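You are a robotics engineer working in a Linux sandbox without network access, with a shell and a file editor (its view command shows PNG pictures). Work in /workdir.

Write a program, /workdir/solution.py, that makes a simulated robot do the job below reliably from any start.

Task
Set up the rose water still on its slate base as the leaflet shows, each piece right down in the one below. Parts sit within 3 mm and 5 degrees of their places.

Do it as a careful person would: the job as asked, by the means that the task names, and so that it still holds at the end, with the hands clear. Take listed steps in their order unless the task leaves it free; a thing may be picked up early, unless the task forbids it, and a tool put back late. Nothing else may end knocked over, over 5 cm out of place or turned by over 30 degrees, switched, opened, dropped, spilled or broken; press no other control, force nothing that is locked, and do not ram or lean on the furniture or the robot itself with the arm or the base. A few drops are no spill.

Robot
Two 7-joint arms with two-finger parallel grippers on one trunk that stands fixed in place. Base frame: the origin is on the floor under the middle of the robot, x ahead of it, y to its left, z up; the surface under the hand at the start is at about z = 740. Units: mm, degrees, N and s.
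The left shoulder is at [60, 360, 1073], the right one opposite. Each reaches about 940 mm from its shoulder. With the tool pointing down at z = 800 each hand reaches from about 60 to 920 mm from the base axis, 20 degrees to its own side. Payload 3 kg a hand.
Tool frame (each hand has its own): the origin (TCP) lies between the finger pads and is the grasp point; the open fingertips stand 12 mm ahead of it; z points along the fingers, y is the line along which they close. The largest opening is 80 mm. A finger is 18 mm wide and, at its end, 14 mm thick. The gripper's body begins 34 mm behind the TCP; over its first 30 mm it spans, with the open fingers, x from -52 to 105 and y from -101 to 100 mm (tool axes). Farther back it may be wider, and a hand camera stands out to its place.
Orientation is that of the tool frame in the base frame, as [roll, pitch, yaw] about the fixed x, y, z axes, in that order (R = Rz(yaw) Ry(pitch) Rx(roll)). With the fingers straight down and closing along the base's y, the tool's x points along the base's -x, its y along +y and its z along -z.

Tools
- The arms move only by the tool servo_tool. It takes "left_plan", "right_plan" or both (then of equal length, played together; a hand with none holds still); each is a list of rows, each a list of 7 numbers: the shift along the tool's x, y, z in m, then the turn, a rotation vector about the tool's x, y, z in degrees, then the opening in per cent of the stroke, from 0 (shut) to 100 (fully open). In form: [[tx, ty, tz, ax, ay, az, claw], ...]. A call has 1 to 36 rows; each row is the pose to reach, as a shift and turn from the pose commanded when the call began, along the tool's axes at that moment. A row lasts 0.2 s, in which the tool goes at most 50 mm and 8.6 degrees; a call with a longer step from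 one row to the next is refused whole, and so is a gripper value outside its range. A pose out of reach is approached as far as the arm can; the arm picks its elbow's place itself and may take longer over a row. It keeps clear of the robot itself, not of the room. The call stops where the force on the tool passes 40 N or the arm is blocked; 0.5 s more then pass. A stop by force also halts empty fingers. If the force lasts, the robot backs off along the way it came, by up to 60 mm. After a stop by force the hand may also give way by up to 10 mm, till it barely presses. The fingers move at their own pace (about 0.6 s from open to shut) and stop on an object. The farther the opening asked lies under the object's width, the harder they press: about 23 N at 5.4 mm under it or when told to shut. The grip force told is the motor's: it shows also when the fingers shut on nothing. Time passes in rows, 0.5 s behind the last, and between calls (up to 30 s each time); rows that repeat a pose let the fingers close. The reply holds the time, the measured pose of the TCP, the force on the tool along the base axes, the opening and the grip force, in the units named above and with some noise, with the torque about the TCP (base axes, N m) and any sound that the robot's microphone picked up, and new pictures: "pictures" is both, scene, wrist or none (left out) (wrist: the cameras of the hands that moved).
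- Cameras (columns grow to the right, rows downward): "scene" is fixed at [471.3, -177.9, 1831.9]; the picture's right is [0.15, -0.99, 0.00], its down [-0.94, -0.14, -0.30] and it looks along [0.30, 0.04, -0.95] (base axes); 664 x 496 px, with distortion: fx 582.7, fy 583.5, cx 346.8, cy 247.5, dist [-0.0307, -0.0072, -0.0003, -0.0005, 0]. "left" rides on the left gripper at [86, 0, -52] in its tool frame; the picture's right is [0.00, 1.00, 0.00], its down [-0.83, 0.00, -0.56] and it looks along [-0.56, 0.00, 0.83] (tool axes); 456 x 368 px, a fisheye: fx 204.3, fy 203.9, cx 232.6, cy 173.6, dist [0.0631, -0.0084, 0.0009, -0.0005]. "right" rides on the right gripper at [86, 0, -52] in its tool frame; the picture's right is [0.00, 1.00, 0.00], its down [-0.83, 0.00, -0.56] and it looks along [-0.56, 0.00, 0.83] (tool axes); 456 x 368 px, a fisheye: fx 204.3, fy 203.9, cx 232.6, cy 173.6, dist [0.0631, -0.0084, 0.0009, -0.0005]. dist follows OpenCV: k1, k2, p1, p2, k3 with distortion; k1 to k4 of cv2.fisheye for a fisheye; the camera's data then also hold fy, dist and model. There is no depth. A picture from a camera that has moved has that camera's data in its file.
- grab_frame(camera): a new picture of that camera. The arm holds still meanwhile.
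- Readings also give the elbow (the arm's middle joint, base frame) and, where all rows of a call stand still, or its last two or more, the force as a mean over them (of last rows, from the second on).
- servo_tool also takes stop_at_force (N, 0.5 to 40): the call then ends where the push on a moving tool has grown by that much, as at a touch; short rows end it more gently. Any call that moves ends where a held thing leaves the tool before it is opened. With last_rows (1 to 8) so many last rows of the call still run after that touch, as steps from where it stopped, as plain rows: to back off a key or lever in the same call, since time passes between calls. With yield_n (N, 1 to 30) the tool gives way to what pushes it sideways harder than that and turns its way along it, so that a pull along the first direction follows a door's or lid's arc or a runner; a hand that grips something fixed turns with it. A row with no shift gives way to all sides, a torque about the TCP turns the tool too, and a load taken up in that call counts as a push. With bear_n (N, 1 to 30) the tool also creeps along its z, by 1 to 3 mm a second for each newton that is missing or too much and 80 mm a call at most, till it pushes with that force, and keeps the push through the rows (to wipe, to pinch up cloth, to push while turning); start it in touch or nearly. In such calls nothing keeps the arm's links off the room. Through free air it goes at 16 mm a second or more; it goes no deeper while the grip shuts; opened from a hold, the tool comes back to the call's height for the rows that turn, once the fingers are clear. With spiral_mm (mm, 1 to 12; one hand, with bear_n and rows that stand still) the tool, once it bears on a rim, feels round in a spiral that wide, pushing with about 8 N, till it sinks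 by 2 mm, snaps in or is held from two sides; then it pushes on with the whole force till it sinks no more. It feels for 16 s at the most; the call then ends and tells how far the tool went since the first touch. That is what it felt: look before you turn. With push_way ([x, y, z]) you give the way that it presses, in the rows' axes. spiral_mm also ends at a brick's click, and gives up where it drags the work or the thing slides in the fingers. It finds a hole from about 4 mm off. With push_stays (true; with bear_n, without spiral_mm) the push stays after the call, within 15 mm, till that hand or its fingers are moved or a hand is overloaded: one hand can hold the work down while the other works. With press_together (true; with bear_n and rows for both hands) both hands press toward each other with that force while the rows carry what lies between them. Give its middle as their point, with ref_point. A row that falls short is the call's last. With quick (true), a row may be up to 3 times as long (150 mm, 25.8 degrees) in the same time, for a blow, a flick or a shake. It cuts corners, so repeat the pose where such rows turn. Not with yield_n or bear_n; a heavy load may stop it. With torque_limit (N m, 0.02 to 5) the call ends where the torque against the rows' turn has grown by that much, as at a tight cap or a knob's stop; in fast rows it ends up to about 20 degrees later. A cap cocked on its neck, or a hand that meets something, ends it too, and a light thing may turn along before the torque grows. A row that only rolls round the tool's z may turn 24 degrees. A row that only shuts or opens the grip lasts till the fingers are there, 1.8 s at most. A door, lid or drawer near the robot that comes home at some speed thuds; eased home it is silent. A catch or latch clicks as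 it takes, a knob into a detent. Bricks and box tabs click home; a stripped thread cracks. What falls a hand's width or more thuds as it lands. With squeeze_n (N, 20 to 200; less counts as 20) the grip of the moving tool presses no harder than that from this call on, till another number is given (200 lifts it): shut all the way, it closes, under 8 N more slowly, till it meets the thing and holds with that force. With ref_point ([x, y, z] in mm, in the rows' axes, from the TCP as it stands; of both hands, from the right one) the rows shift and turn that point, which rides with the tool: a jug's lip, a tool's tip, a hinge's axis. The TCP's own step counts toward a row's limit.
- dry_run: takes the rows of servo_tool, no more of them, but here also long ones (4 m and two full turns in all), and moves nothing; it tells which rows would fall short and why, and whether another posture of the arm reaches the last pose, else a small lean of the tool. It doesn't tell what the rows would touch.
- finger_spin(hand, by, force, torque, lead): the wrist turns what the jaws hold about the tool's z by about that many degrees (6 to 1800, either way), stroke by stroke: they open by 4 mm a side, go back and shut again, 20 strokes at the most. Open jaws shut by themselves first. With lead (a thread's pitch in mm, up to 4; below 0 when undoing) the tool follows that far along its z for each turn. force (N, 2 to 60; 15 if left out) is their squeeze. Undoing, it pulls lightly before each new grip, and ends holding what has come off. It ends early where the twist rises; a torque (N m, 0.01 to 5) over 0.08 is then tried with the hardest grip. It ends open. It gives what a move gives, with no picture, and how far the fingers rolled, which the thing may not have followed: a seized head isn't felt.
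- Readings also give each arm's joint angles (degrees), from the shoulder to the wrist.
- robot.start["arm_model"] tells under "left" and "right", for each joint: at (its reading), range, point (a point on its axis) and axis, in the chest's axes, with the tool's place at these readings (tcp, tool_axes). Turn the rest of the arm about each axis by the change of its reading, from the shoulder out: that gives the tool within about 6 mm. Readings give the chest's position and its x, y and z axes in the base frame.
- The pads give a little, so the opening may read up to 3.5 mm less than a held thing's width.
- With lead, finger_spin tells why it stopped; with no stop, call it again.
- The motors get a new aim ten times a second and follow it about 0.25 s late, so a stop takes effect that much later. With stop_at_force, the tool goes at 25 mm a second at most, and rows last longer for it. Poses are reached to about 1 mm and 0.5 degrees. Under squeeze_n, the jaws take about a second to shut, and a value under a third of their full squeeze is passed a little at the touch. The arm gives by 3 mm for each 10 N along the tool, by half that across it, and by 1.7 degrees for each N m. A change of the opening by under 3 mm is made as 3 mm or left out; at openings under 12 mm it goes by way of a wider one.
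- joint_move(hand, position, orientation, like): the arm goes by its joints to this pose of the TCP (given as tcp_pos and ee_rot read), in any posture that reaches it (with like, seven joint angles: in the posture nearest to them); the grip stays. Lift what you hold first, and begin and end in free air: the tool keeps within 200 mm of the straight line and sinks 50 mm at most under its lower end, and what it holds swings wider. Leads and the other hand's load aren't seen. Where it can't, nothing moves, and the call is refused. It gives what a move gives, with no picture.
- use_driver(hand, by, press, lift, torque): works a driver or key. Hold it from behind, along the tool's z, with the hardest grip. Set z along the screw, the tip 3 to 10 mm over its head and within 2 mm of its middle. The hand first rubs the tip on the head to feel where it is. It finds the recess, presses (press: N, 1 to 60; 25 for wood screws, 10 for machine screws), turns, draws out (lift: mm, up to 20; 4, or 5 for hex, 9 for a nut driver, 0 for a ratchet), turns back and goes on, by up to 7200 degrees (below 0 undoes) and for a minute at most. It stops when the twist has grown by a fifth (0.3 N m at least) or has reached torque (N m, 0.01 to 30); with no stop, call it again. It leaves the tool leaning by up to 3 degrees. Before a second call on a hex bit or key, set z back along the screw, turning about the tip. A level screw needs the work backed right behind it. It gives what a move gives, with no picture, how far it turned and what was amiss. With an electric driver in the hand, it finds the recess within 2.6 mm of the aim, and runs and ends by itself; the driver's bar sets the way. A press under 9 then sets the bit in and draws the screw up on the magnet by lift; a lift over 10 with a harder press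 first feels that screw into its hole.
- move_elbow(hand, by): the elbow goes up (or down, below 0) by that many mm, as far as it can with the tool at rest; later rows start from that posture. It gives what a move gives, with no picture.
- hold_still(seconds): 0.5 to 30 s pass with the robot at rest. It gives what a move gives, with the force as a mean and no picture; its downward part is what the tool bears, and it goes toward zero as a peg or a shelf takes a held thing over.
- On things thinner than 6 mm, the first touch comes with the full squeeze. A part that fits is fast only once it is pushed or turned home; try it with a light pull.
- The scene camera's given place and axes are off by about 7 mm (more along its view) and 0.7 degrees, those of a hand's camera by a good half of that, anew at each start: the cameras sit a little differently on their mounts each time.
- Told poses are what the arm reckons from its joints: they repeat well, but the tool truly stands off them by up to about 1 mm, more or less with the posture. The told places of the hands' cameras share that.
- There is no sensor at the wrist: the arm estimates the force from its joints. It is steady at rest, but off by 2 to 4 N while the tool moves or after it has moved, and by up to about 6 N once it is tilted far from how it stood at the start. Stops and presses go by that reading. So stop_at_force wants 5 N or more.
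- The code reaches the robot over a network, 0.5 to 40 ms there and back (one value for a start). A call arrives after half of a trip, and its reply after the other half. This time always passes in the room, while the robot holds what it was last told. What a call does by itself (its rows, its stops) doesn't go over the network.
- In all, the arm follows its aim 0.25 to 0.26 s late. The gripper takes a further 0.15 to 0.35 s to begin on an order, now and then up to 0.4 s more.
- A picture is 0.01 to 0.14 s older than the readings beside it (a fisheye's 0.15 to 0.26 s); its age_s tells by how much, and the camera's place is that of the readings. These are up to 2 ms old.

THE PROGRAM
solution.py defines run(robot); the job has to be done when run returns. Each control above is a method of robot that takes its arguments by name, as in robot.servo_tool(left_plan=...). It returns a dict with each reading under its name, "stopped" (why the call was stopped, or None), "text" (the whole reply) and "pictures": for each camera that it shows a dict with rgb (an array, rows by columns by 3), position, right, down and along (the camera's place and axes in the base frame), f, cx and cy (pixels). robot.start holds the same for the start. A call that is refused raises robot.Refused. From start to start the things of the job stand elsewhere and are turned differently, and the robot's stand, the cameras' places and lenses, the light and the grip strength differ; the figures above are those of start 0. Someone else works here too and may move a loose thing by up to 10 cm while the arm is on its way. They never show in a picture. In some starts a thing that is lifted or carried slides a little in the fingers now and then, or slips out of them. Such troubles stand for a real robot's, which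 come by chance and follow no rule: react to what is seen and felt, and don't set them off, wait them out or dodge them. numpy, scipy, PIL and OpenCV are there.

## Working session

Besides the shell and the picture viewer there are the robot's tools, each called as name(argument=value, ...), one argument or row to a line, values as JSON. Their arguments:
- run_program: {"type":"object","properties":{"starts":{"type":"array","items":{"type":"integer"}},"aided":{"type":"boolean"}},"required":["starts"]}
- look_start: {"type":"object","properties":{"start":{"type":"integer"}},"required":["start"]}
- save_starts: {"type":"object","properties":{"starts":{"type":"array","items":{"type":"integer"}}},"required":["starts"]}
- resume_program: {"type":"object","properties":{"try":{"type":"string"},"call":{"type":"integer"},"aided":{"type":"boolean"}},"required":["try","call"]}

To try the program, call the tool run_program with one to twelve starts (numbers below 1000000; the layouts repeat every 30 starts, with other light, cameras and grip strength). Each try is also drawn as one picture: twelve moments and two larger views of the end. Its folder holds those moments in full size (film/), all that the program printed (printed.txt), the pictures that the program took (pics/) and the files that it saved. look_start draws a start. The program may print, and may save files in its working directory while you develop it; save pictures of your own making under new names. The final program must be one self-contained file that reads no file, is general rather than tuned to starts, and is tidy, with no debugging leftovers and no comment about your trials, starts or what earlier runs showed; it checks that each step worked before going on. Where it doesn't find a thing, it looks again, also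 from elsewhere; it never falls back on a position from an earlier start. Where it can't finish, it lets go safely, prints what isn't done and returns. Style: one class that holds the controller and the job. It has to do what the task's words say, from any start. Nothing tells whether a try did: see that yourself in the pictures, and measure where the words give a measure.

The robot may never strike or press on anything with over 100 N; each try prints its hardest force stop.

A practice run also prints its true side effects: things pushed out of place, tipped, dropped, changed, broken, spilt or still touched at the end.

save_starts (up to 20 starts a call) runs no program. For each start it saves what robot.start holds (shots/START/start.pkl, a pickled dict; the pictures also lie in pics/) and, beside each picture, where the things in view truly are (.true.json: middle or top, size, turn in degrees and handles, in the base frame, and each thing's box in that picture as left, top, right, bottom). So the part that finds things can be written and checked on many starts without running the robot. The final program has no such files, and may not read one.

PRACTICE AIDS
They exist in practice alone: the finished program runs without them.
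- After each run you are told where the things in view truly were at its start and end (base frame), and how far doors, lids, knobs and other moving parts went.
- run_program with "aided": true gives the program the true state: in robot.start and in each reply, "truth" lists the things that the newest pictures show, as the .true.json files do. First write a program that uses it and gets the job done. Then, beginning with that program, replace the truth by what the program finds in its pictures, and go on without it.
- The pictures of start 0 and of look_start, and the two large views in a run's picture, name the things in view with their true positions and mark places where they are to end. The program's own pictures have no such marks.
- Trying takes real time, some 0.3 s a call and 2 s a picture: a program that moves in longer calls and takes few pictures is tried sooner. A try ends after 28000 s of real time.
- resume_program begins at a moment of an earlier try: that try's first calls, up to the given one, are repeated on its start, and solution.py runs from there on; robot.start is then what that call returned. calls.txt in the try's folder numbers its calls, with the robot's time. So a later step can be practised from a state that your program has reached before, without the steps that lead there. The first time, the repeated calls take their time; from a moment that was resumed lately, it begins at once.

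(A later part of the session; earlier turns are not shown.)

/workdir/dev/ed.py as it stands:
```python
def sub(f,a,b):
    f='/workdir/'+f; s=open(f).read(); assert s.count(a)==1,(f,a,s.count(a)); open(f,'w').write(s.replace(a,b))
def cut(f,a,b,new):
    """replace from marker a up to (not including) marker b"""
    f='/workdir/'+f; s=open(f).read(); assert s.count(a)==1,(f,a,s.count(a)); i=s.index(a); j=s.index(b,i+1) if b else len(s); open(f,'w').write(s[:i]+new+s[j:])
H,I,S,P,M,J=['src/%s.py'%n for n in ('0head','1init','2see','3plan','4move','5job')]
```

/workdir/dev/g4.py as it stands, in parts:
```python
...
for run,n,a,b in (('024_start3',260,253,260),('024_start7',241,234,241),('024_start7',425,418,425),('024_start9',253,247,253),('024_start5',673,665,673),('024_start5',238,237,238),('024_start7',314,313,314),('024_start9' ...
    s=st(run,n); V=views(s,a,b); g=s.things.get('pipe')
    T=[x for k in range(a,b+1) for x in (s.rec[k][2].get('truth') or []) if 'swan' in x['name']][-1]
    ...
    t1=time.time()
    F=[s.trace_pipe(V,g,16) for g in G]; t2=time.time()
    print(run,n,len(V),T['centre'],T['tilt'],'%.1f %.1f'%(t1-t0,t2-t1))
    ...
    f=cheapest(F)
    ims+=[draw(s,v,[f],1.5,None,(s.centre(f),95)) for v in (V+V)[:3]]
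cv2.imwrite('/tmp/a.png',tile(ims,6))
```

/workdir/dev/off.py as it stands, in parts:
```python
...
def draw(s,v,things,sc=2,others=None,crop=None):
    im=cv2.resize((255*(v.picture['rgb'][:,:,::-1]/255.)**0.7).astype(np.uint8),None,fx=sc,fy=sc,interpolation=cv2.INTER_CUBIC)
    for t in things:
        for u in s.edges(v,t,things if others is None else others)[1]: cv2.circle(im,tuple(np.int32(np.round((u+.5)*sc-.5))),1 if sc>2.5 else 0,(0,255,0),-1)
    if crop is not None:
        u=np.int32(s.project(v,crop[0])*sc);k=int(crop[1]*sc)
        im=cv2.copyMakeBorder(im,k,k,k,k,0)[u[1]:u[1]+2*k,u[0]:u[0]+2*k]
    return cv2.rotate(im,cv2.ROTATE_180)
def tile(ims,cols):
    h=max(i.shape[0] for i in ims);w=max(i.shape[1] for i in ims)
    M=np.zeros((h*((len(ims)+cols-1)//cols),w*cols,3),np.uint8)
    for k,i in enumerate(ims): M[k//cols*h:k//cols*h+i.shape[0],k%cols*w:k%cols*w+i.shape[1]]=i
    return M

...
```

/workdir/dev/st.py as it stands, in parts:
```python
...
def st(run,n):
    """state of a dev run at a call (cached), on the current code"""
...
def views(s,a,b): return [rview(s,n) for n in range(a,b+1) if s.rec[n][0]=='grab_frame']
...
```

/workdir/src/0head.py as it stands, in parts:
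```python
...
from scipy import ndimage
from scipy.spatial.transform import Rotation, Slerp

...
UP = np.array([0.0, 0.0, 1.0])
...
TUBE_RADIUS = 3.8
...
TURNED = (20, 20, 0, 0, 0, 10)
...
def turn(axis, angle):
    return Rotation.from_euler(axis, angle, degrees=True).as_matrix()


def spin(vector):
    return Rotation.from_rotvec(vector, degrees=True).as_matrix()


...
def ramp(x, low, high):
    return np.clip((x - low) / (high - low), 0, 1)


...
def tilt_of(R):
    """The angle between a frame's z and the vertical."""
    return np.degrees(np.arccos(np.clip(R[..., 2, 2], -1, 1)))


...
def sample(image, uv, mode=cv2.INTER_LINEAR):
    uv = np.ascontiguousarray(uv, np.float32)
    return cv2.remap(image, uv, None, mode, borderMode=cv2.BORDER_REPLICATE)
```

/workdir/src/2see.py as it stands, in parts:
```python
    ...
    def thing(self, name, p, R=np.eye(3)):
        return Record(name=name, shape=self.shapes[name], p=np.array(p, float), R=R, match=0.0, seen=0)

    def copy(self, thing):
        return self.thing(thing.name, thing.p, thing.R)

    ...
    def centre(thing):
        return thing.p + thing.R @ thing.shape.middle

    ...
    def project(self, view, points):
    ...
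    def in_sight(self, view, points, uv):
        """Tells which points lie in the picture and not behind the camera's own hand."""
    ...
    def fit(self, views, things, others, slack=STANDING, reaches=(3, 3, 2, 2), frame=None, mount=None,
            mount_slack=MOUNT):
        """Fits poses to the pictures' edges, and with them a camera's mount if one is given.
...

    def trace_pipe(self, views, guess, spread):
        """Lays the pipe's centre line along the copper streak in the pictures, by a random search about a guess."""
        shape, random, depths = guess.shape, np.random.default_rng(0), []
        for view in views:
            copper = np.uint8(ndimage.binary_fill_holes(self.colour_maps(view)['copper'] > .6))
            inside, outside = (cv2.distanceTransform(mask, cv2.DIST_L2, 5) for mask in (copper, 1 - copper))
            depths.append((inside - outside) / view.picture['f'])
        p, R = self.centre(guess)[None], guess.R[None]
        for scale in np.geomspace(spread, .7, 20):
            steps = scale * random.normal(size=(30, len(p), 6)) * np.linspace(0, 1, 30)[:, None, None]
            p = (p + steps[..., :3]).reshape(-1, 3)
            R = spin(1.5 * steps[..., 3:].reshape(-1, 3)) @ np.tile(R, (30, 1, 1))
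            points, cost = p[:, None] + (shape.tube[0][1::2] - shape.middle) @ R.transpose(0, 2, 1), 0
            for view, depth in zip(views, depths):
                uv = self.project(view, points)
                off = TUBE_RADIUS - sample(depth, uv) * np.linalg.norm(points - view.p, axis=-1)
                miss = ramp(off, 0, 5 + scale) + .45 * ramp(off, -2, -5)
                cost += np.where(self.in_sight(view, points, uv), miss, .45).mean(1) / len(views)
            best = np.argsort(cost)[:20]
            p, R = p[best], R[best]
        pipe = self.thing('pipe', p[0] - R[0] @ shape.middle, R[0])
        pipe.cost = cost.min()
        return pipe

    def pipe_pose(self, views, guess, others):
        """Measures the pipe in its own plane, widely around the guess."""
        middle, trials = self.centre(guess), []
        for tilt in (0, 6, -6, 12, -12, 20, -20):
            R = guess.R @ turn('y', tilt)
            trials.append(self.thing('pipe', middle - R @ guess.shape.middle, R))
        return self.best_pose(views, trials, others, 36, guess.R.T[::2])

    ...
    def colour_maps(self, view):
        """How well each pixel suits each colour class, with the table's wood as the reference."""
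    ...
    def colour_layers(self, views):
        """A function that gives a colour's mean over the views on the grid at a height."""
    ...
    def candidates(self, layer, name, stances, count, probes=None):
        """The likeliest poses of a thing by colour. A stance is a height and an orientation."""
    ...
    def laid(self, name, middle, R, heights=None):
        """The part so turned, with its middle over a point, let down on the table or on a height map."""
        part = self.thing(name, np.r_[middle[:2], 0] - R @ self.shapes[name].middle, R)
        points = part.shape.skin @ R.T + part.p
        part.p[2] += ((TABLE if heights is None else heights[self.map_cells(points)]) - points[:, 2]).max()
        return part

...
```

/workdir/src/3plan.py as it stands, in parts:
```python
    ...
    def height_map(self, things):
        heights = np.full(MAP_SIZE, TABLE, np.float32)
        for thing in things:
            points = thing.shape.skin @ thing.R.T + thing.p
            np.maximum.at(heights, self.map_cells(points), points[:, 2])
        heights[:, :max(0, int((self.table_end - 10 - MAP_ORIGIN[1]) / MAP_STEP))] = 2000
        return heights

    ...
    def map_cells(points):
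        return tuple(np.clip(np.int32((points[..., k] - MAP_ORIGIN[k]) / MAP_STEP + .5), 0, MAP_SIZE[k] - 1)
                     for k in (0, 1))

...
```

```bash
cat /tmp/bash_jobs.1000/8fb6459f3971/stdout; tail -5 /tmp/bash_jobs.1000/8fb6459f3971/stderr
```

```text
024_start3 260 3 [676.0, 6.0, 752.0] 70 1.3 1.1
    [675.67   5.89 747.05] tilt 66 cost 0.12 | edge [676.19   6.23 747.21] tilt 63 m 0.61
    [674.09  10.56 765.13] tilt 114 cost 0.28 | edge [671.19  11.78 764.91] tilt 104 m 0.42
    [786.01 302.32 802.86] tilt 2 cost 0.33 | edge [786.17 304.46 804.53] tilt 3 m 0.54
    [812.34 357.88 784.69] tilt 3 cost 0.31 | edge [810.51 356.13 784.56] tilt 4 m 0.68
    [709.92  19.62 770.11] tilt 123 cost 0.46 | edge [709.26  19.35 771.68] tilt 128 m 0.38
    [711.08  30.47 755.05] tilt 82 cost 0.45 | edge [711.48  29.47 754.59] tilt 82 m 0.41
024_start7 241 4 [685.0, -14.0, 754.0] 72 1.4 1.4
    [684.78 -15.25 753.1 ] tilt 81 cost 0.24 | edge [684.36 -15.9  753.52] tilt 78 m 0.48
    [750.93 270.32 809.41] tilt 3 cost 0.34 | edge [750.23 270.25 809.26] tilt 3 m 0.90
    [756.04 315.77 788.79] tilt 8 cost 0.35 | edge [754.56 311.62 789.1 ] tilt 11 m 0.35
    [1079.62   26.08  824.14] tilt 26 cost 0.37 | edge [1079.29   28.58  826.87] tilt 26 m 0.59
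    [1027.79  -84.    779.8 ] tilt 163 cost 0.36 | edge [1029.37  -79.76  775.28] tilt 157 m 0.38
    [1035.33  -78.44  776.83] tilt 124 cost 0.36 | edge [1036.58  -80.02  775.68] tilt 126 m 0.85
024_start7 425 4 [620.0, -188.0, 744.0] 90 1.3 1.3
    [ 620.23 -187.96  743.31] tilt 107 cost 0.22 | edge [ 620.76 -188.36  744.28] tilt 100 m 0.58
    [894.15 174.03 765.83] tilt 50 cost 0.36 | edge [893.86 172.   765.77] tilt 48 m 0.44
    [867.75 144.88 827.18] tilt 5 cost 0.36 | edge [867.37 146.07 831.28] tilt 7 m 0.73
    [855.67 124.1  796.1 ] tilt 18 cost 0.38 | edge [854.09 125.38 793.57] tilt 17 m 0.67
    [916.49 193.32 801.42] tilt 5 cost 0.35 | edge [913.98 193.04 796.91] tilt 7 m 0.57
    [ 967.19 -214.15  788.2 ] tilt 31 cost 0.30 | edge [ 961.84 -213.88  787.45] tilt 32 m 0.52
024_start9 253 3 [751.0, -216.0, 809.0] 3 1.1 0.9
    [766.23 -13.13 819.28] tilt 49 cost 0.26 | edge [765.21 -18.9  821.19] tilt 48 m 0.47
    [768.22  61.88 788.88] tilt 51 cost 0.24 | edge [767.65  51.95 793.28] tilt 55 m 0.61
    [927.75 146.61 801.82] tilt 12 cost 0.32 | edge [929.95 148.83 792.42] tilt 10 m 0.57
    [818.81 210.13 769.87] tilt 52 cost 0.39 | edge [821.65 216.35 769.4 ] tilt 53 m 0.34
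    [888.21  87.57 823.05] tilt 10 cost 0.31 | edge [889.63  89.47 818.54] tilt 8 m 0.40
    [857.88 253.09 757.8 ] tilt 72 cost 0.39 | edge [863.42 248.39 761.3 ] tilt 69 m 0.35
024_start5 673 3 [682.0, -32.0, 744.0] 90 1.1 0.9
    [679.85 -31.79 743.76] tilt 93 cost 0.10 | edge [679.32 -31.36 745.94] tilt 89 m 0.68
    [701.46   1.39 748.11] tilt 108 cost 0.41 | edge [702.57   2.27 749.81] tilt 106 m 0.48
    [679.13 -11.51 758.41] tilt 163 cost 0.22 | edge [677.36 -11.22 765.35] tilt 160 m 0.58
    [ 955.79 -220.69  801.65] tilt 20 cost 0.33 | edge [ 951.39 -217.46  802.61] tilt 20 m 0.70
    [1032.86 -145.81  828.03] tilt 16 cost 0.39 | edge [1028.26 -141.07  834.56] tilt 15 m 0.64
    [ 955.26 -217.33  807.73] tilt 13 cost 0.33 | edge [ 955.81 -218.25  811.06] tilt 9 m 0.88
024_start5 238 2 [735.0, 117.0, 1004.0] 8 0.0 0.1
    [ 732.3   117.77 1001.76] tilt 8 cost 0.28 | edge [ 732.75  117.14 1001.99] tilt 9 m 0.74
024_start7 314 2 [769.0, 87.0, 1002.0] 12 0.0 0.1
    [ 767.29   87.32 1002.05] tilt 8 cost 0.39 | edge [ 766.55   86.85 1002.65] tilt 8 m 0.70
024_start9 422 2 [773.0, 12.0, 1011.0] 2 0.0 0.1
    [ 773.54   12.28 1010.47] tilt 2 cost 0.41 | edge [ 773.8    12.01 1010.16] tilt 2 m 0.76
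024_start7 526 2 [764.0, 90.0, 1003.0] 1 0.0 0.1
    [ 763.77   93.03 1003.43] tilt 5 cost 0.49 | edge [ 763.12   91.57 1003.83] tilt 4 m 0.67
    h=max(i.shape[0] for i in ims);w=max(i.shape[1] for i in ims)
  File "/workdir/dev/off.py", line 23, in <genexpr>
    h=max(i.shape[0] for i in ims);w=max(i.shape[1] for i in ims)
          ^^^^^^^
AttributeError: 'NoneType' object has no attribute 'shape'
```

```bash
cd /workdir/dev; sed -i 's/    F=\[s.trace_pipe(V,g,16) for g in G\]/    G=[g for g in G if np.linalg.norm(s.centre(g)-T["centre"])<100] or [s.thing("pipe",s.things["pipe rest"].p+[0,0,12],s.things["pipe rest"].R)]; F=[s.trace_pipe(V,g,16) for g in G]/; s/(V+V)\[:3\]/(V+V)[-3:]/; s/draw(s,v,\[f\],1.5,None,(s.centre(f),95))/draw(s,v,[f],1.5,None,(np.array(T["centre"]),95))/' g4.py; time python3 g4.py
```

```text
024_start3 260 3 [676.0, 6.0, 752.0] 70 1.2 0.7
    [675.67   5.89 747.05] tilt 66 cost 0.12 | edge [676.19   6.23 747.21] tilt 63 m 0.61
    [674.09  10.56 765.13] tilt 114 cost 0.28 | edge [671.19  11.78 764.91] tilt 104 m 0.42
    [709.92  19.62 770.11] tilt 123 cost 0.46 | edge [709.26  19.35 771.68] tilt 128 m 0.38
    [711.08  30.47 755.05] tilt 82 cost 0.45 | edge [711.48  29.47 754.59] tilt 82 m 0.41
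024_start7 241 4 [685.0, -14.0, 754.0] 72 1.3 0.2
    [684.78 -15.25 753.1 ] tilt 81 cost 0.24 | edge [684.36 -15.9  753.52] tilt 78 m 0.48
024_start7 425 4 [620.0, -188.0, 744.0] 90 1.3 0.2
    [ 620.23 -187.96  743.31] tilt 107 cost 0.22 | edge [ 620.76 -188.36  744.28] tilt 100 m 0.58
024_start9 253 3 [751.0, -216.0, 809.0] 3 1.1 0.2
    [ 750.39 -215.16  806.75] tilt 4 cost 0.01 | edge [ 749.67 -214.98  808.56] tilt 4 m 0.61
024_start5 673 3 [682.0, -32.0, 744.0] 90 1.2 0.5
    [679.85 -31.79 743.76] tilt 93 cost 0.10 | edge [679.32 -31.36 745.94] tilt 89 m 0.68
    [701.46   1.39 748.11] tilt 108 cost 0.41 | edge [702.57   2.27 749.81] tilt 106 m 0.48
    [679.13 -11.51 758.41] tilt 163 cost 0.22 | edge [677.36 -11.22 765.35] tilt 160 m 0.58
024_start5 238 2 [735.0, 117.0, 1004.0] 8 0.0 0.1
    [ 732.3   117.77 1001.76] tilt 8 cost 0.28 | edge [ 732.75  117.14 1001.99] tilt 9 m 0.74
024_start7 314 2 [769.0, 87.0, 1002.0] 12 0.0 0.1
    [ 767.29   87.32 1002.05] tilt 8 cost 0.39 | edge [ 766.55   86.85 1002.65] tilt 8 m 0.70
024_start9 422 2 [773.0, 12.0, 1011.0] 2 0.0 0.1
    [ 773.54   12.28 1010.47] tilt 2 cost 0.41 | edge [ 773.8    12.01 1010.16] tilt 2 m 0.76
024_start7 526 2 [764.0, 90.0, 1003.0] 1 0.0 0.1
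    [ 763.77   93.03 1003.43] tilt 5 cost 0.49 | edge [ 763.12   91.57 1003.83] tilt 4 m 0.67
real	0m14.922s
user	0m16.117s
sys	0m0.288s
```

View /tmp/a.png

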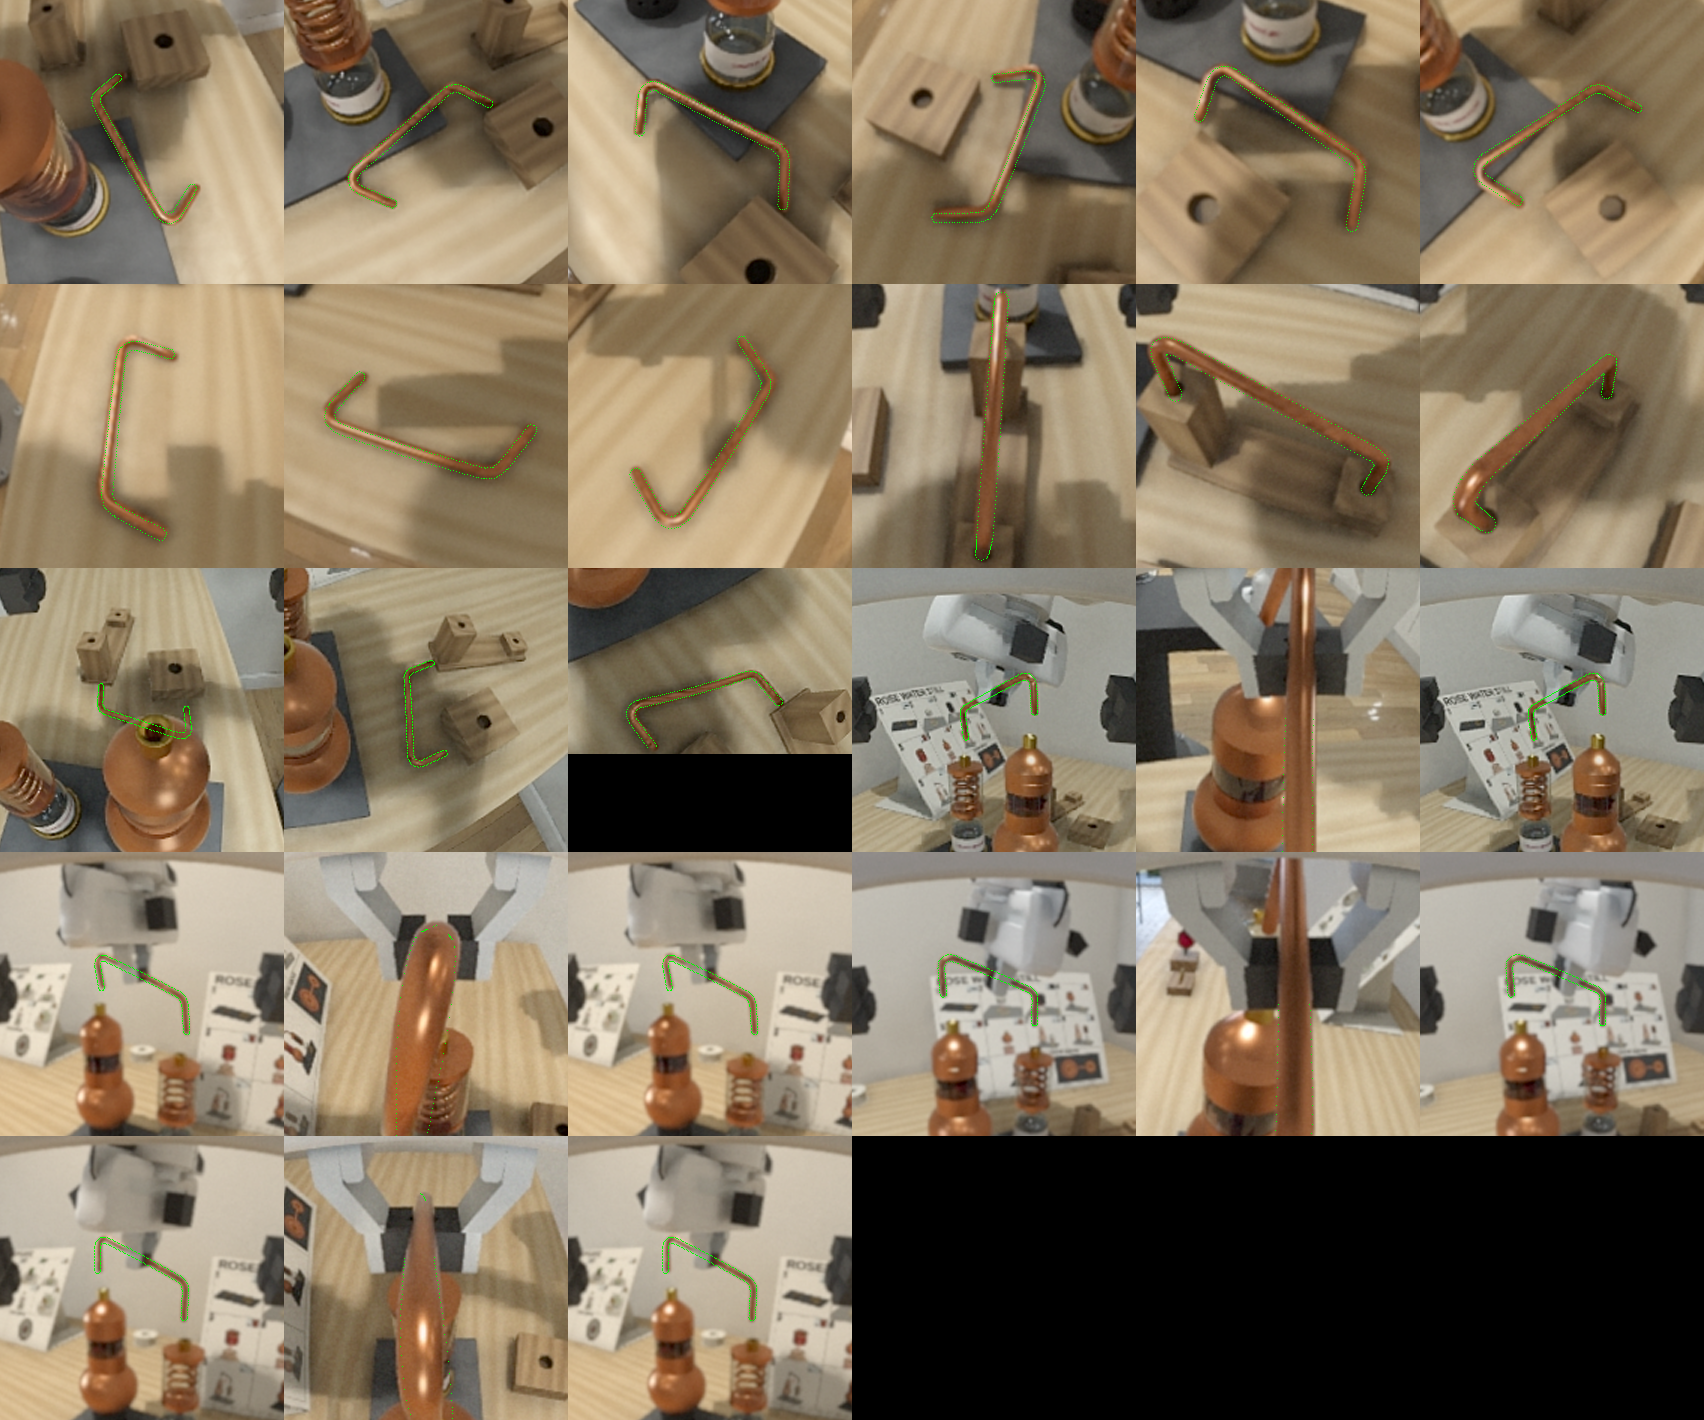

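```bash
cd /workdir/dev; python3 -c "import scipy;print(scipy.__version__)"; cat > e_.py <<'E'
from ed import *
cut(S,"    def trace_pipe(self","    def pipe_pose",'''    def trace_pipe(self, views, guess, span):
        """Lays the pipe's centre line along the copper streak in the pictures, within a span about a guess."""
        middle, line, depths = self.centre(guess), guess.shape.tube[0][1::2] - guess.shape.middle, []
        for view in views:
            copper = np.uint8(ndimage.binary_fill_holes(self.colour_maps(view)['copper'] > .6))
            inside, outside = (cv2.distanceTransform(mask, cv2.DIST_L2, 5) for mask in (copper, 1 - copper))
            depths.append((inside - outside) / view.picture['f'])

        def misfit(changes):
            points = middle + changes.T[:, None, :3] + line @ (spin(changes.T[:, 3:]) @ guess.R).transpose(0, 2, 1)
            total = 0
            for view, depth in zip(views, depths):
                uv = self.project(view, points)
                off = TUBE_RADIUS - sample(depth, uv) * np.linalg.norm(points - view.p, axis=-1)
                miss = 1 - 4 / (4 + np.maximum(off, 0)) + .4 * ramp(off, -2, -5)
                total += np.where(self.in_sight(view, points, uv), miss, .4).mean(1)
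            return total / len(views)

        best = differential_evolution(misfit, [(-span, span)] * 6, maxiter=80, popsize=20, tol=0, seed=0, polish=False,
                                      recombination=.9, updating='deferred', vectorized=True)
        R = spin(best.x[3:]) @ guess.R
        pipe = self.thing('pipe', middle + best.x[:3] - R @ guess.shape.middle, R)
        pipe.cost = best.fun
        return pipe

''')
sub(H,"from scipy.spatial","from scipy.optimize import differential_evolution\nfrom scipy.spatial")
E
python3 e_.py; sed -i 's/trace_pipe(V,g,16)/trace_pipe(V,g,30)/; s/V=views(s,a,b);/V=views(s,a,b)[-3:];/' g4.py;  python3 g4.py
```

```text
1.16.1
024_start3 260 3 [676.0, 6.0, 752.0] 70 1.2 0.8
    [675.64   6.06 747.79] tilt 66 cost 0.10 | edge [675.9    6.14 747.72] tilt 64 m 0.61
    [675.23  11.02 767.28] tilt 119 cost 0.21 | edge [671.99  13.09 767.95] tilt 112 m 0.42
    [716.68   9.06 757.58] tilt 89 cost 0.37 | edge [716.48   8.84 758.89] tilt 92 m 0.36
    [708.66  26.03 747.37] tilt 60 cost 0.35 | edge [709.01  26.79 745.59] tilt 59 m 0.41
024_start7 241 3 [685.0, -14.0, 754.0] 72 1.1 0.2
    [684.61 -12.69 754.49] tilt 82 cost 0.20 | edge [684.7 -11.5 754.4] tilt 77 m 0.49
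024_start7 425 3 [620.0, -188.0, 744.0] 90 1.1 0.2
    [ 620.12 -187.71  744.62] tilt 102 cost 0.21 | edge [ 620.58 -188.8   744.95] tilt 99 m 0.57
024_start9 253 3 [751.0, -216.0, 809.0] 3 1.2 0.2
    [ 750.34 -215.07  807.26] tilt 3 cost 0.01 | edge [ 749.69 -214.97  808.68] tilt 4 m 0.62
024_start5 673 3 [682.0, -32.0, 744.0] 90 1.1 0.6
    [680.24 -31.6  747.34] tilt 90 cost 0.08 | edge [679.72 -31.32 747.9 ] tilt 89 m 0.67
    [702.01   0.71 749.81] tilt 112 cost 0.33 | edge [702.64   2.02 750.13] tilt 107 m 0.47
    [678.15  14.9  744.59] tilt 114 cost 0.31 | edge [678.66  15.65 741.23] tilt 113 m 0.35
024_start5 238 2 [735.0, 117.0, 1004.0] 8 0.0 0.2
    [ 732.13  117.78 1001.99] tilt 8 cost 0.25 | edge [ 732.71  117.2  1002.03] tilt 10 m 0.76
024_start7 314 2 [769.0, 87.0, 1002.0] 12 0.0 0.2
    [ 768.53   87.77 1002.42] tilt 12 cost 0.32 | edge [ 768.46   88.   1003.22] tilt 13 m 0.74
024_start9 422 2 [773.0, 12.0, 1011.0] 2 0.0 0.2
    [ 773.34   12.46 1010.51] tilt 2 cost 0.33 | edge [ 773.76   12.04 1010.14] tilt 2 m 0.77
024_start7 526 2 [764.0, 90.0, 1003.0] 1 0.0 0.2
    [764.9   77.38 975.71] tilt 11 cost 0.40 | edge [762.09  76.7  977.  ] tilt 11 m 0.15
```

```bash
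cd /workdir/dev; cat > g5.py <<'E'
from st import *
s=st('024_start7',425); V=views(s,418,425)[-3:]; print(s.mount, [v.hand for v in V])
T=[x for k in range(418,426) for x in (s.rec[k][2].get('truth') or []) if 'swan' in x['name']][-1]; print(T)
g=s.thing('pipe',[665.4,-208.9,743.8],turn('z',155.4-90)@turn('x',-90 if 0 else 90)); 
best=None
for sg in (90,-90):
  for a in (0,180):
    g=s.laid('pipe',np.array(T['centre']),turn('z',T['yaw']+a)@turn('x',sg)); h=s.copy(g); s.fit(V,[h],[],TURNED,(5,4,3,2,2)); print(sg,a,h.match,s.centre(h)-s.centre(g))
    if best is None or h.match>best.match: best=h
f=s.trace_pipe(V,best,30); print(f.cost, s.trace_pipe(V,best,.1).cost, tilt_of(f.R), f.R[2])
ims=[draw(s,v,[t],4,None,(s.centre(best),65)) for t in (best,f) for v in V]
for v in V:
    w=Record(**vars(v)); w.picture=dict(v.picture,rgb=np.uint8(255*np.dstack([s.colour_maps(v)['copper']]*3))); ims.append(draw(s,w,[best],4,None,(s.centre(best),65)))
cv2.imwrite('/tmp/a.png',tile(ims,3))
E
python3 g5.py
```

```text
{'left': array([-0.52,  0.46, -4.  ,  0.01, -0.18,  0.16]), 'right': array([-1.68,  2.93,  7.82,  0.09, -0.01, -0.3 ])} ['right', 'right', 'right']
{'name': 'swan neck pipe', 'centre': [620.0, -188.0, 744.0], 'size': [130.0, 8.0, 100.0], 'yaw': -116.0, 'tilt': 90, 'foot_top_z': [740.0, 748.0]}
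90 0 0.5476295160964573 [ 0.69 -0.82  0.  ]
90 180 0.2363139680751411 [2.03 0.19 0.  ]
-90 0 0.07383492954544965 [-1.25  0.95  0.  ]
-90 180 0.1137682590564202 [0.33 0.9  0.  ]
0.20699257384857908 0.23530249025824093 102.26900368336526 [-0.08  0.97 -0.21]
```

View /tmp/a.png

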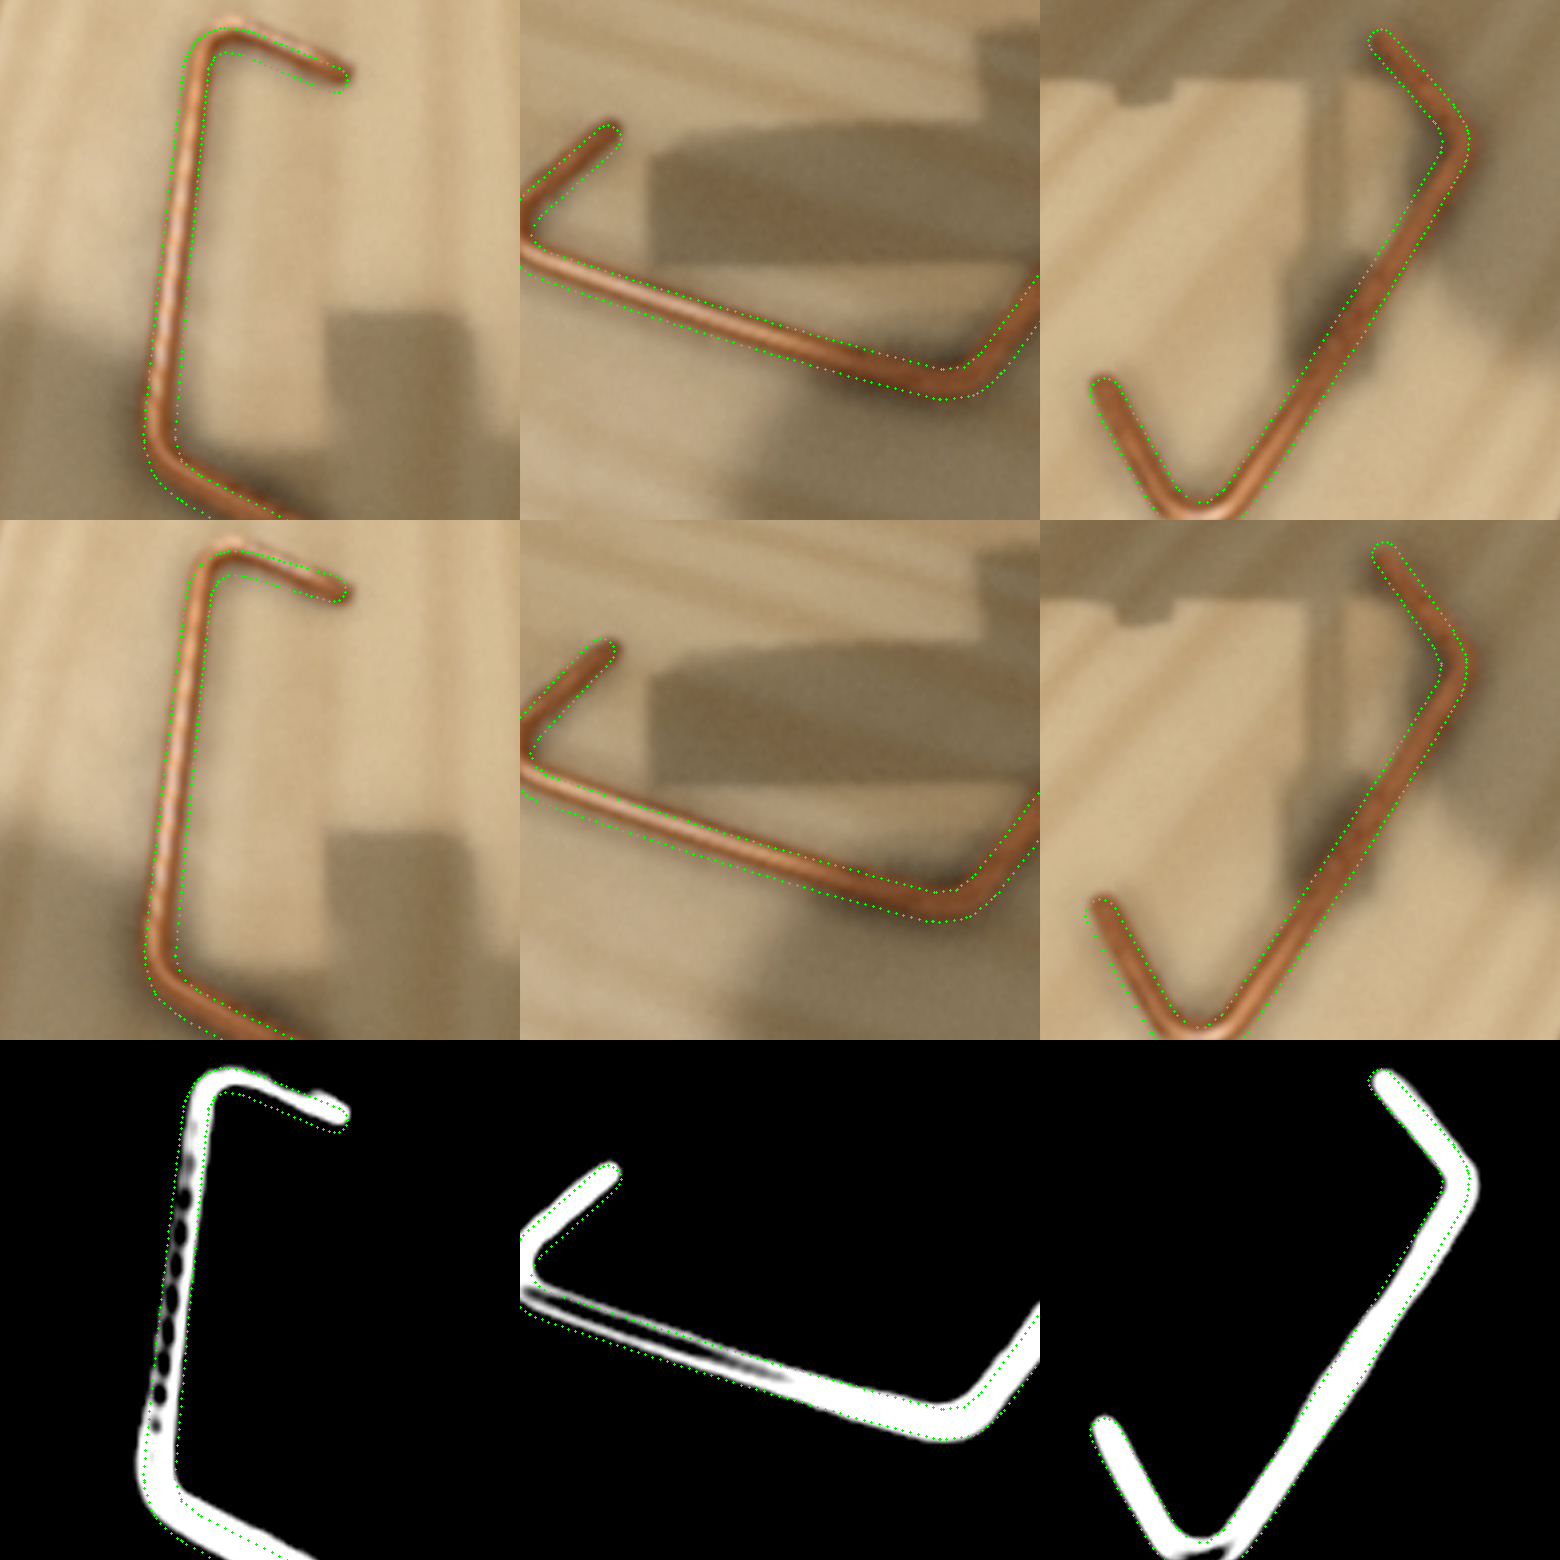

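```bash
cd /workdir/dev; ls /tmp/ev; cat > e_.py <<'E'
from ed import *
cut(S,"    def trace_pipe(self","    def pipe_pose",'''    def trace_pipe(self, views, guess, span, frame=None, ground=None):
        """Lays the pipe's centre line along the copper streak in the pictures, within a span about a guess.

        The span counts as a fit's slack does. With a height map as its ground, the pipe has to rest on that;
        without one, it stays at the guess unless the pictures speak against it.
        """
        (pivot, axes), depths = frame or (self.centre(guess), np.eye(3)), []
        line = guess.p + guess.shape.tube[0][1::2] @ guess.R.T - pivot
        for view in views:
            copper = np.uint8(ndimage.binary_fill_holes(self.colour_maps(view)['copper'] > .5))
            inside, outside = (cv2.distanceTransform(mask, cv2.DIST_L2, 5) for mask in (copper, 1 - copper))
            depths.append((inside - outside) / view.picture['f'])

        def misfit(changes):
            points = pivot + (axes @ changes[:3]).T[:, None] + line @ spin(-(axes @ changes[3:]).T)
            total = .001 * np.abs(changes).sum(0)
            if ground is not None:
                lift = points[..., 2] - TUBE_RADIUS - ground[self.map_cells(points)]
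                total = .5 * ramp(lift, 0, -4).mean(1) + .05 * ramp(lift.mean(1), 0, 8)
            for view, depth in zip(views, depths):
                uv = self.project(view, points)
                off = TUBE_RADIUS - sample(depth, uv) * np.linalg.norm(points - view.p, axis=-1)
                miss = 1 - 4 / (4 + np.maximum(off, 0)) + .4 * ramp(off, -2, -5)
                total += np.where(self.in_sight(view, points, uv), miss, .4).mean(1) / len(views)
            return total

        best = differential_evolution(misfit, [(-s, s) for s in span], x0=np.zeros(6), maxiter=80, popsize=20, tol=0,
                                      recombination=.9, seed=0, polish=False, updating='deferred', vectorized=True)
        swing = spin(axes @ best.x[3:])
        pipe = self.thing('pipe', pivot + axes @ best.x[:3] + swing @ (guess.p - pivot), swing @ guess.R)
        pipe.match = 1 - best.fun
        return pipe

''')
E
python3 e_.py; cat > g6.py <<'E'
from st import *
def held(s,V,pipe,tool):
    p,R=tool
    points, ways = (v @ pipe.R.T for v in pipe.shape.tube)
    k = np.linalg.norm(points + pipe.p - p, axis=1).argmin()
    fr=(pipe.p + points[k], np.c_[ways[k], R[:, 1], np.cross(ways[k], R[:, 1])])
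    f=s.trace_pipe(V, pipe, (15, 1.5, 10, 25, 25, 2), fr); e=s.copy(f)
    s.fit(V,[e],[],(2,.5,2,1,1.5,.5),(4,3,2,2),frame=fr)
    return f,e
if __name__=='__main__':
  for run,n,a,b in (('024_start3',260,253,260),('024_start7',241,234,241),('024_start7',425,418,425),('024_start9',253,247,253),('024_start5',673,665,673),('024_start5',238,237,238),('024_start7',314,313,314),('024_start9',422,421,422),('024_start7',526,525,526)):
    s=st(run,n); V=views(s,a,b)[-3:]; g=s.things.get('pipe')
    T=[x for k in range(a,b+1) for x in (s.rec[k][2].get('truth') or []) if 'swan' in x['name']][-1]
    print(run,n,len(V),T['centre'],T['tilt'])
    if len(V)>2:
        points, ways = (values[3::8] for values in s.shapes['pipe'].tube)
        beside = 13 * np.cross(ways, (0, 1, 0))
        probes = [('copper', 1, points), ('copper', -.5, points + beside), ('copper', -.5, points - beside)]
        flat = [turn('z', yaw) @ turn('x', tilt) for yaw in range(0, 360, 10) for tilt in (90,-90,60,-60,120,-120,30,-30,0)]
        stances = [(s.laid('pipe', UP, R).p[2]+lift, R) for R in flat for lift in (0,12,26)]
        G=s.candidates(s.colour_layers(V),'pipe',stances,6,probes)
        for g in G:
            f=s.trace_pipe(V,g,[30]*6,ground=s.height_map([s.things['slate']]))
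            print('   ',s.centre(f),'tilt %.0f m %.2f col %.2f'%(tilt_of(f.R),f.match,g.colour))
    else:
        f,e=held(s,V,g,V[0].tool)
        print('   ',s.centre(g),tilt_of(g.R).round(),s.centre(f),'tilt %.0f m %.2f'%(tilt_of(f.R),f.match),'| edge',s.centre(e),'tilt %.0f m %.2f'%(tilt_of(e.R),e.match))
E
python3 g6.py
```

```text
018_start0.pkl
018_start14.pkl
018_start15.pkl
018_start16.pkl
018_start17.pkl
018_start18.pkl
018_start19.pkl
018_start4.pkl
021_start20.pkl
021_start21.pkl
021_start22.pkl
021_start23.pkl
021_start24.pkl
021_start26.pkl
024_start3 260 3 [676.0, 6.0, 752.0] 70
    [674.96   6.69 750.35] tilt 66 m 0.86 col 0.85
    [672.56  11.33 767.16] tilt 108 m 0.73 col 0.65
    [784.79 326.66 790.94] tilt 31 m 0.63 col 0.58
    [783.07 331.69 791.74] tilt 42 m 0.63 col 0.57
    [714.91  12.98 759.71] tilt 90 m 0.59 col 0.57
    [713.21  20.19 759.63] tilt 89 m 0.59 col 0.55
024_start7 241 3 [685.0, -14.0, 754.0] 72
    [683.9  -13.29 755.33] tilt 77 m 0.76 col 0.78
    [753.23 289.52 802.28] tilt 1 m 0.68 col 0.68
    [743.52 301.01 790.44] tilt 33 m 0.62 col 0.62
    [845.59 222.21 812.82] tilt 63 m 0.74 col 0.62
    [1101.54   36.66  815.4 ] tilt 6 m 0.65 col 0.60
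    [878.86 255.76 795.67] tilt 66 m 0.74 col 0.57
024_start7 425 3 [620.0, -188.0, 744.0] 90
    [ 620.34 -187.88  744.92] tilt 93 m 0.80 col 0.69
    [733.   177.97 811.32] tilt 9 m 0.64 col 0.65
    [714.39 137.91 823.63] tilt 10 m 0.64 col 0.64
    [ 897.9  -205.93  817.57] tilt 30 m 0.62 col 0.63
    [ 857.93 -208.13  836.22] tilt 30 m 0.58 col 0.62
    [1018.02 -228.06  773.29] tilt 56 m 0.66 col 0.61
024_start9 253 3 [751.0, -216.0, 809.0] 3
    [756.02  14.46 809.87] tilt 30 m 0.68 col 0.61
    [762.57  31.88 792.44] tilt 30 m 0.68 col 0.59
    [910.14 119.03 810.44] tilt 10 m 0.67 col 0.57
    [841.76 218.99 768.78] tilt 39 m 0.58 col 0.57
    [899.91 102.59 812.47] tilt 8 m 0.67 col 0.56
    [863.4  244.88 765.72] tilt 39 m 0.57 col 0.55
024_start5 673 3 [682.0, -32.0, 744.0] 90
    [679.56 -31.94 743.8 ] tilt 90 m 0.93 col 0.84
    [695.75   6.96 743.8 ] tilt 90 m 0.64 col 0.48
    [685.46  12.   743.81] tilt 90 m 0.64 col 0.48
    [ 973.9  -238.42  797.57] tilt 4 m 0.65 col 0.47
    [1024.23 -136.72  834.06] tilt 12 m 0.64 col 0.44
    [ 974.08 -244.63  789.74] tilt 17 m 0.66 col 0.44
024_start5 238 2 [735.0, 117.0, 1004.0] 8
    [ 732.28  121.16 1003.8 ] 1.0 [ 732.04  118.08 1001.98] tilt 7 m 0.75 | edge [ 732.46  118.03 1002.06] tilt 7 m 0.75
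024_start7 314 2 [769.0, 87.0, 1002.0] 12
    [ 764.85   84.86 1000.72] 1.0 [ 764.16   85.04 1000.99] tilt 3 m 0.67 | edge [ 764.27   85.41 1001.48] tilt 3 m 0.62
024_start9 422 2 [773.0, 12.0, 1011.0] 2
    [ 774.72   10.04 1003.3 ] 1.0 [ 773.35   12.44 1010.57] tilt 2 m 0.67 | edge [ 773.41   12.21 1010.29] tilt 2 m 0.77
024_start7 526 2 [764.0, 90.0, 1003.0] 1
    [ 764.18   89.97 1004.16] 1.0 [ 764.35   91.26 1004.2 ] tilt 2 m 0.58 | edge [ 763.97   91.61 1004.21] tilt 1 m 0.68
```

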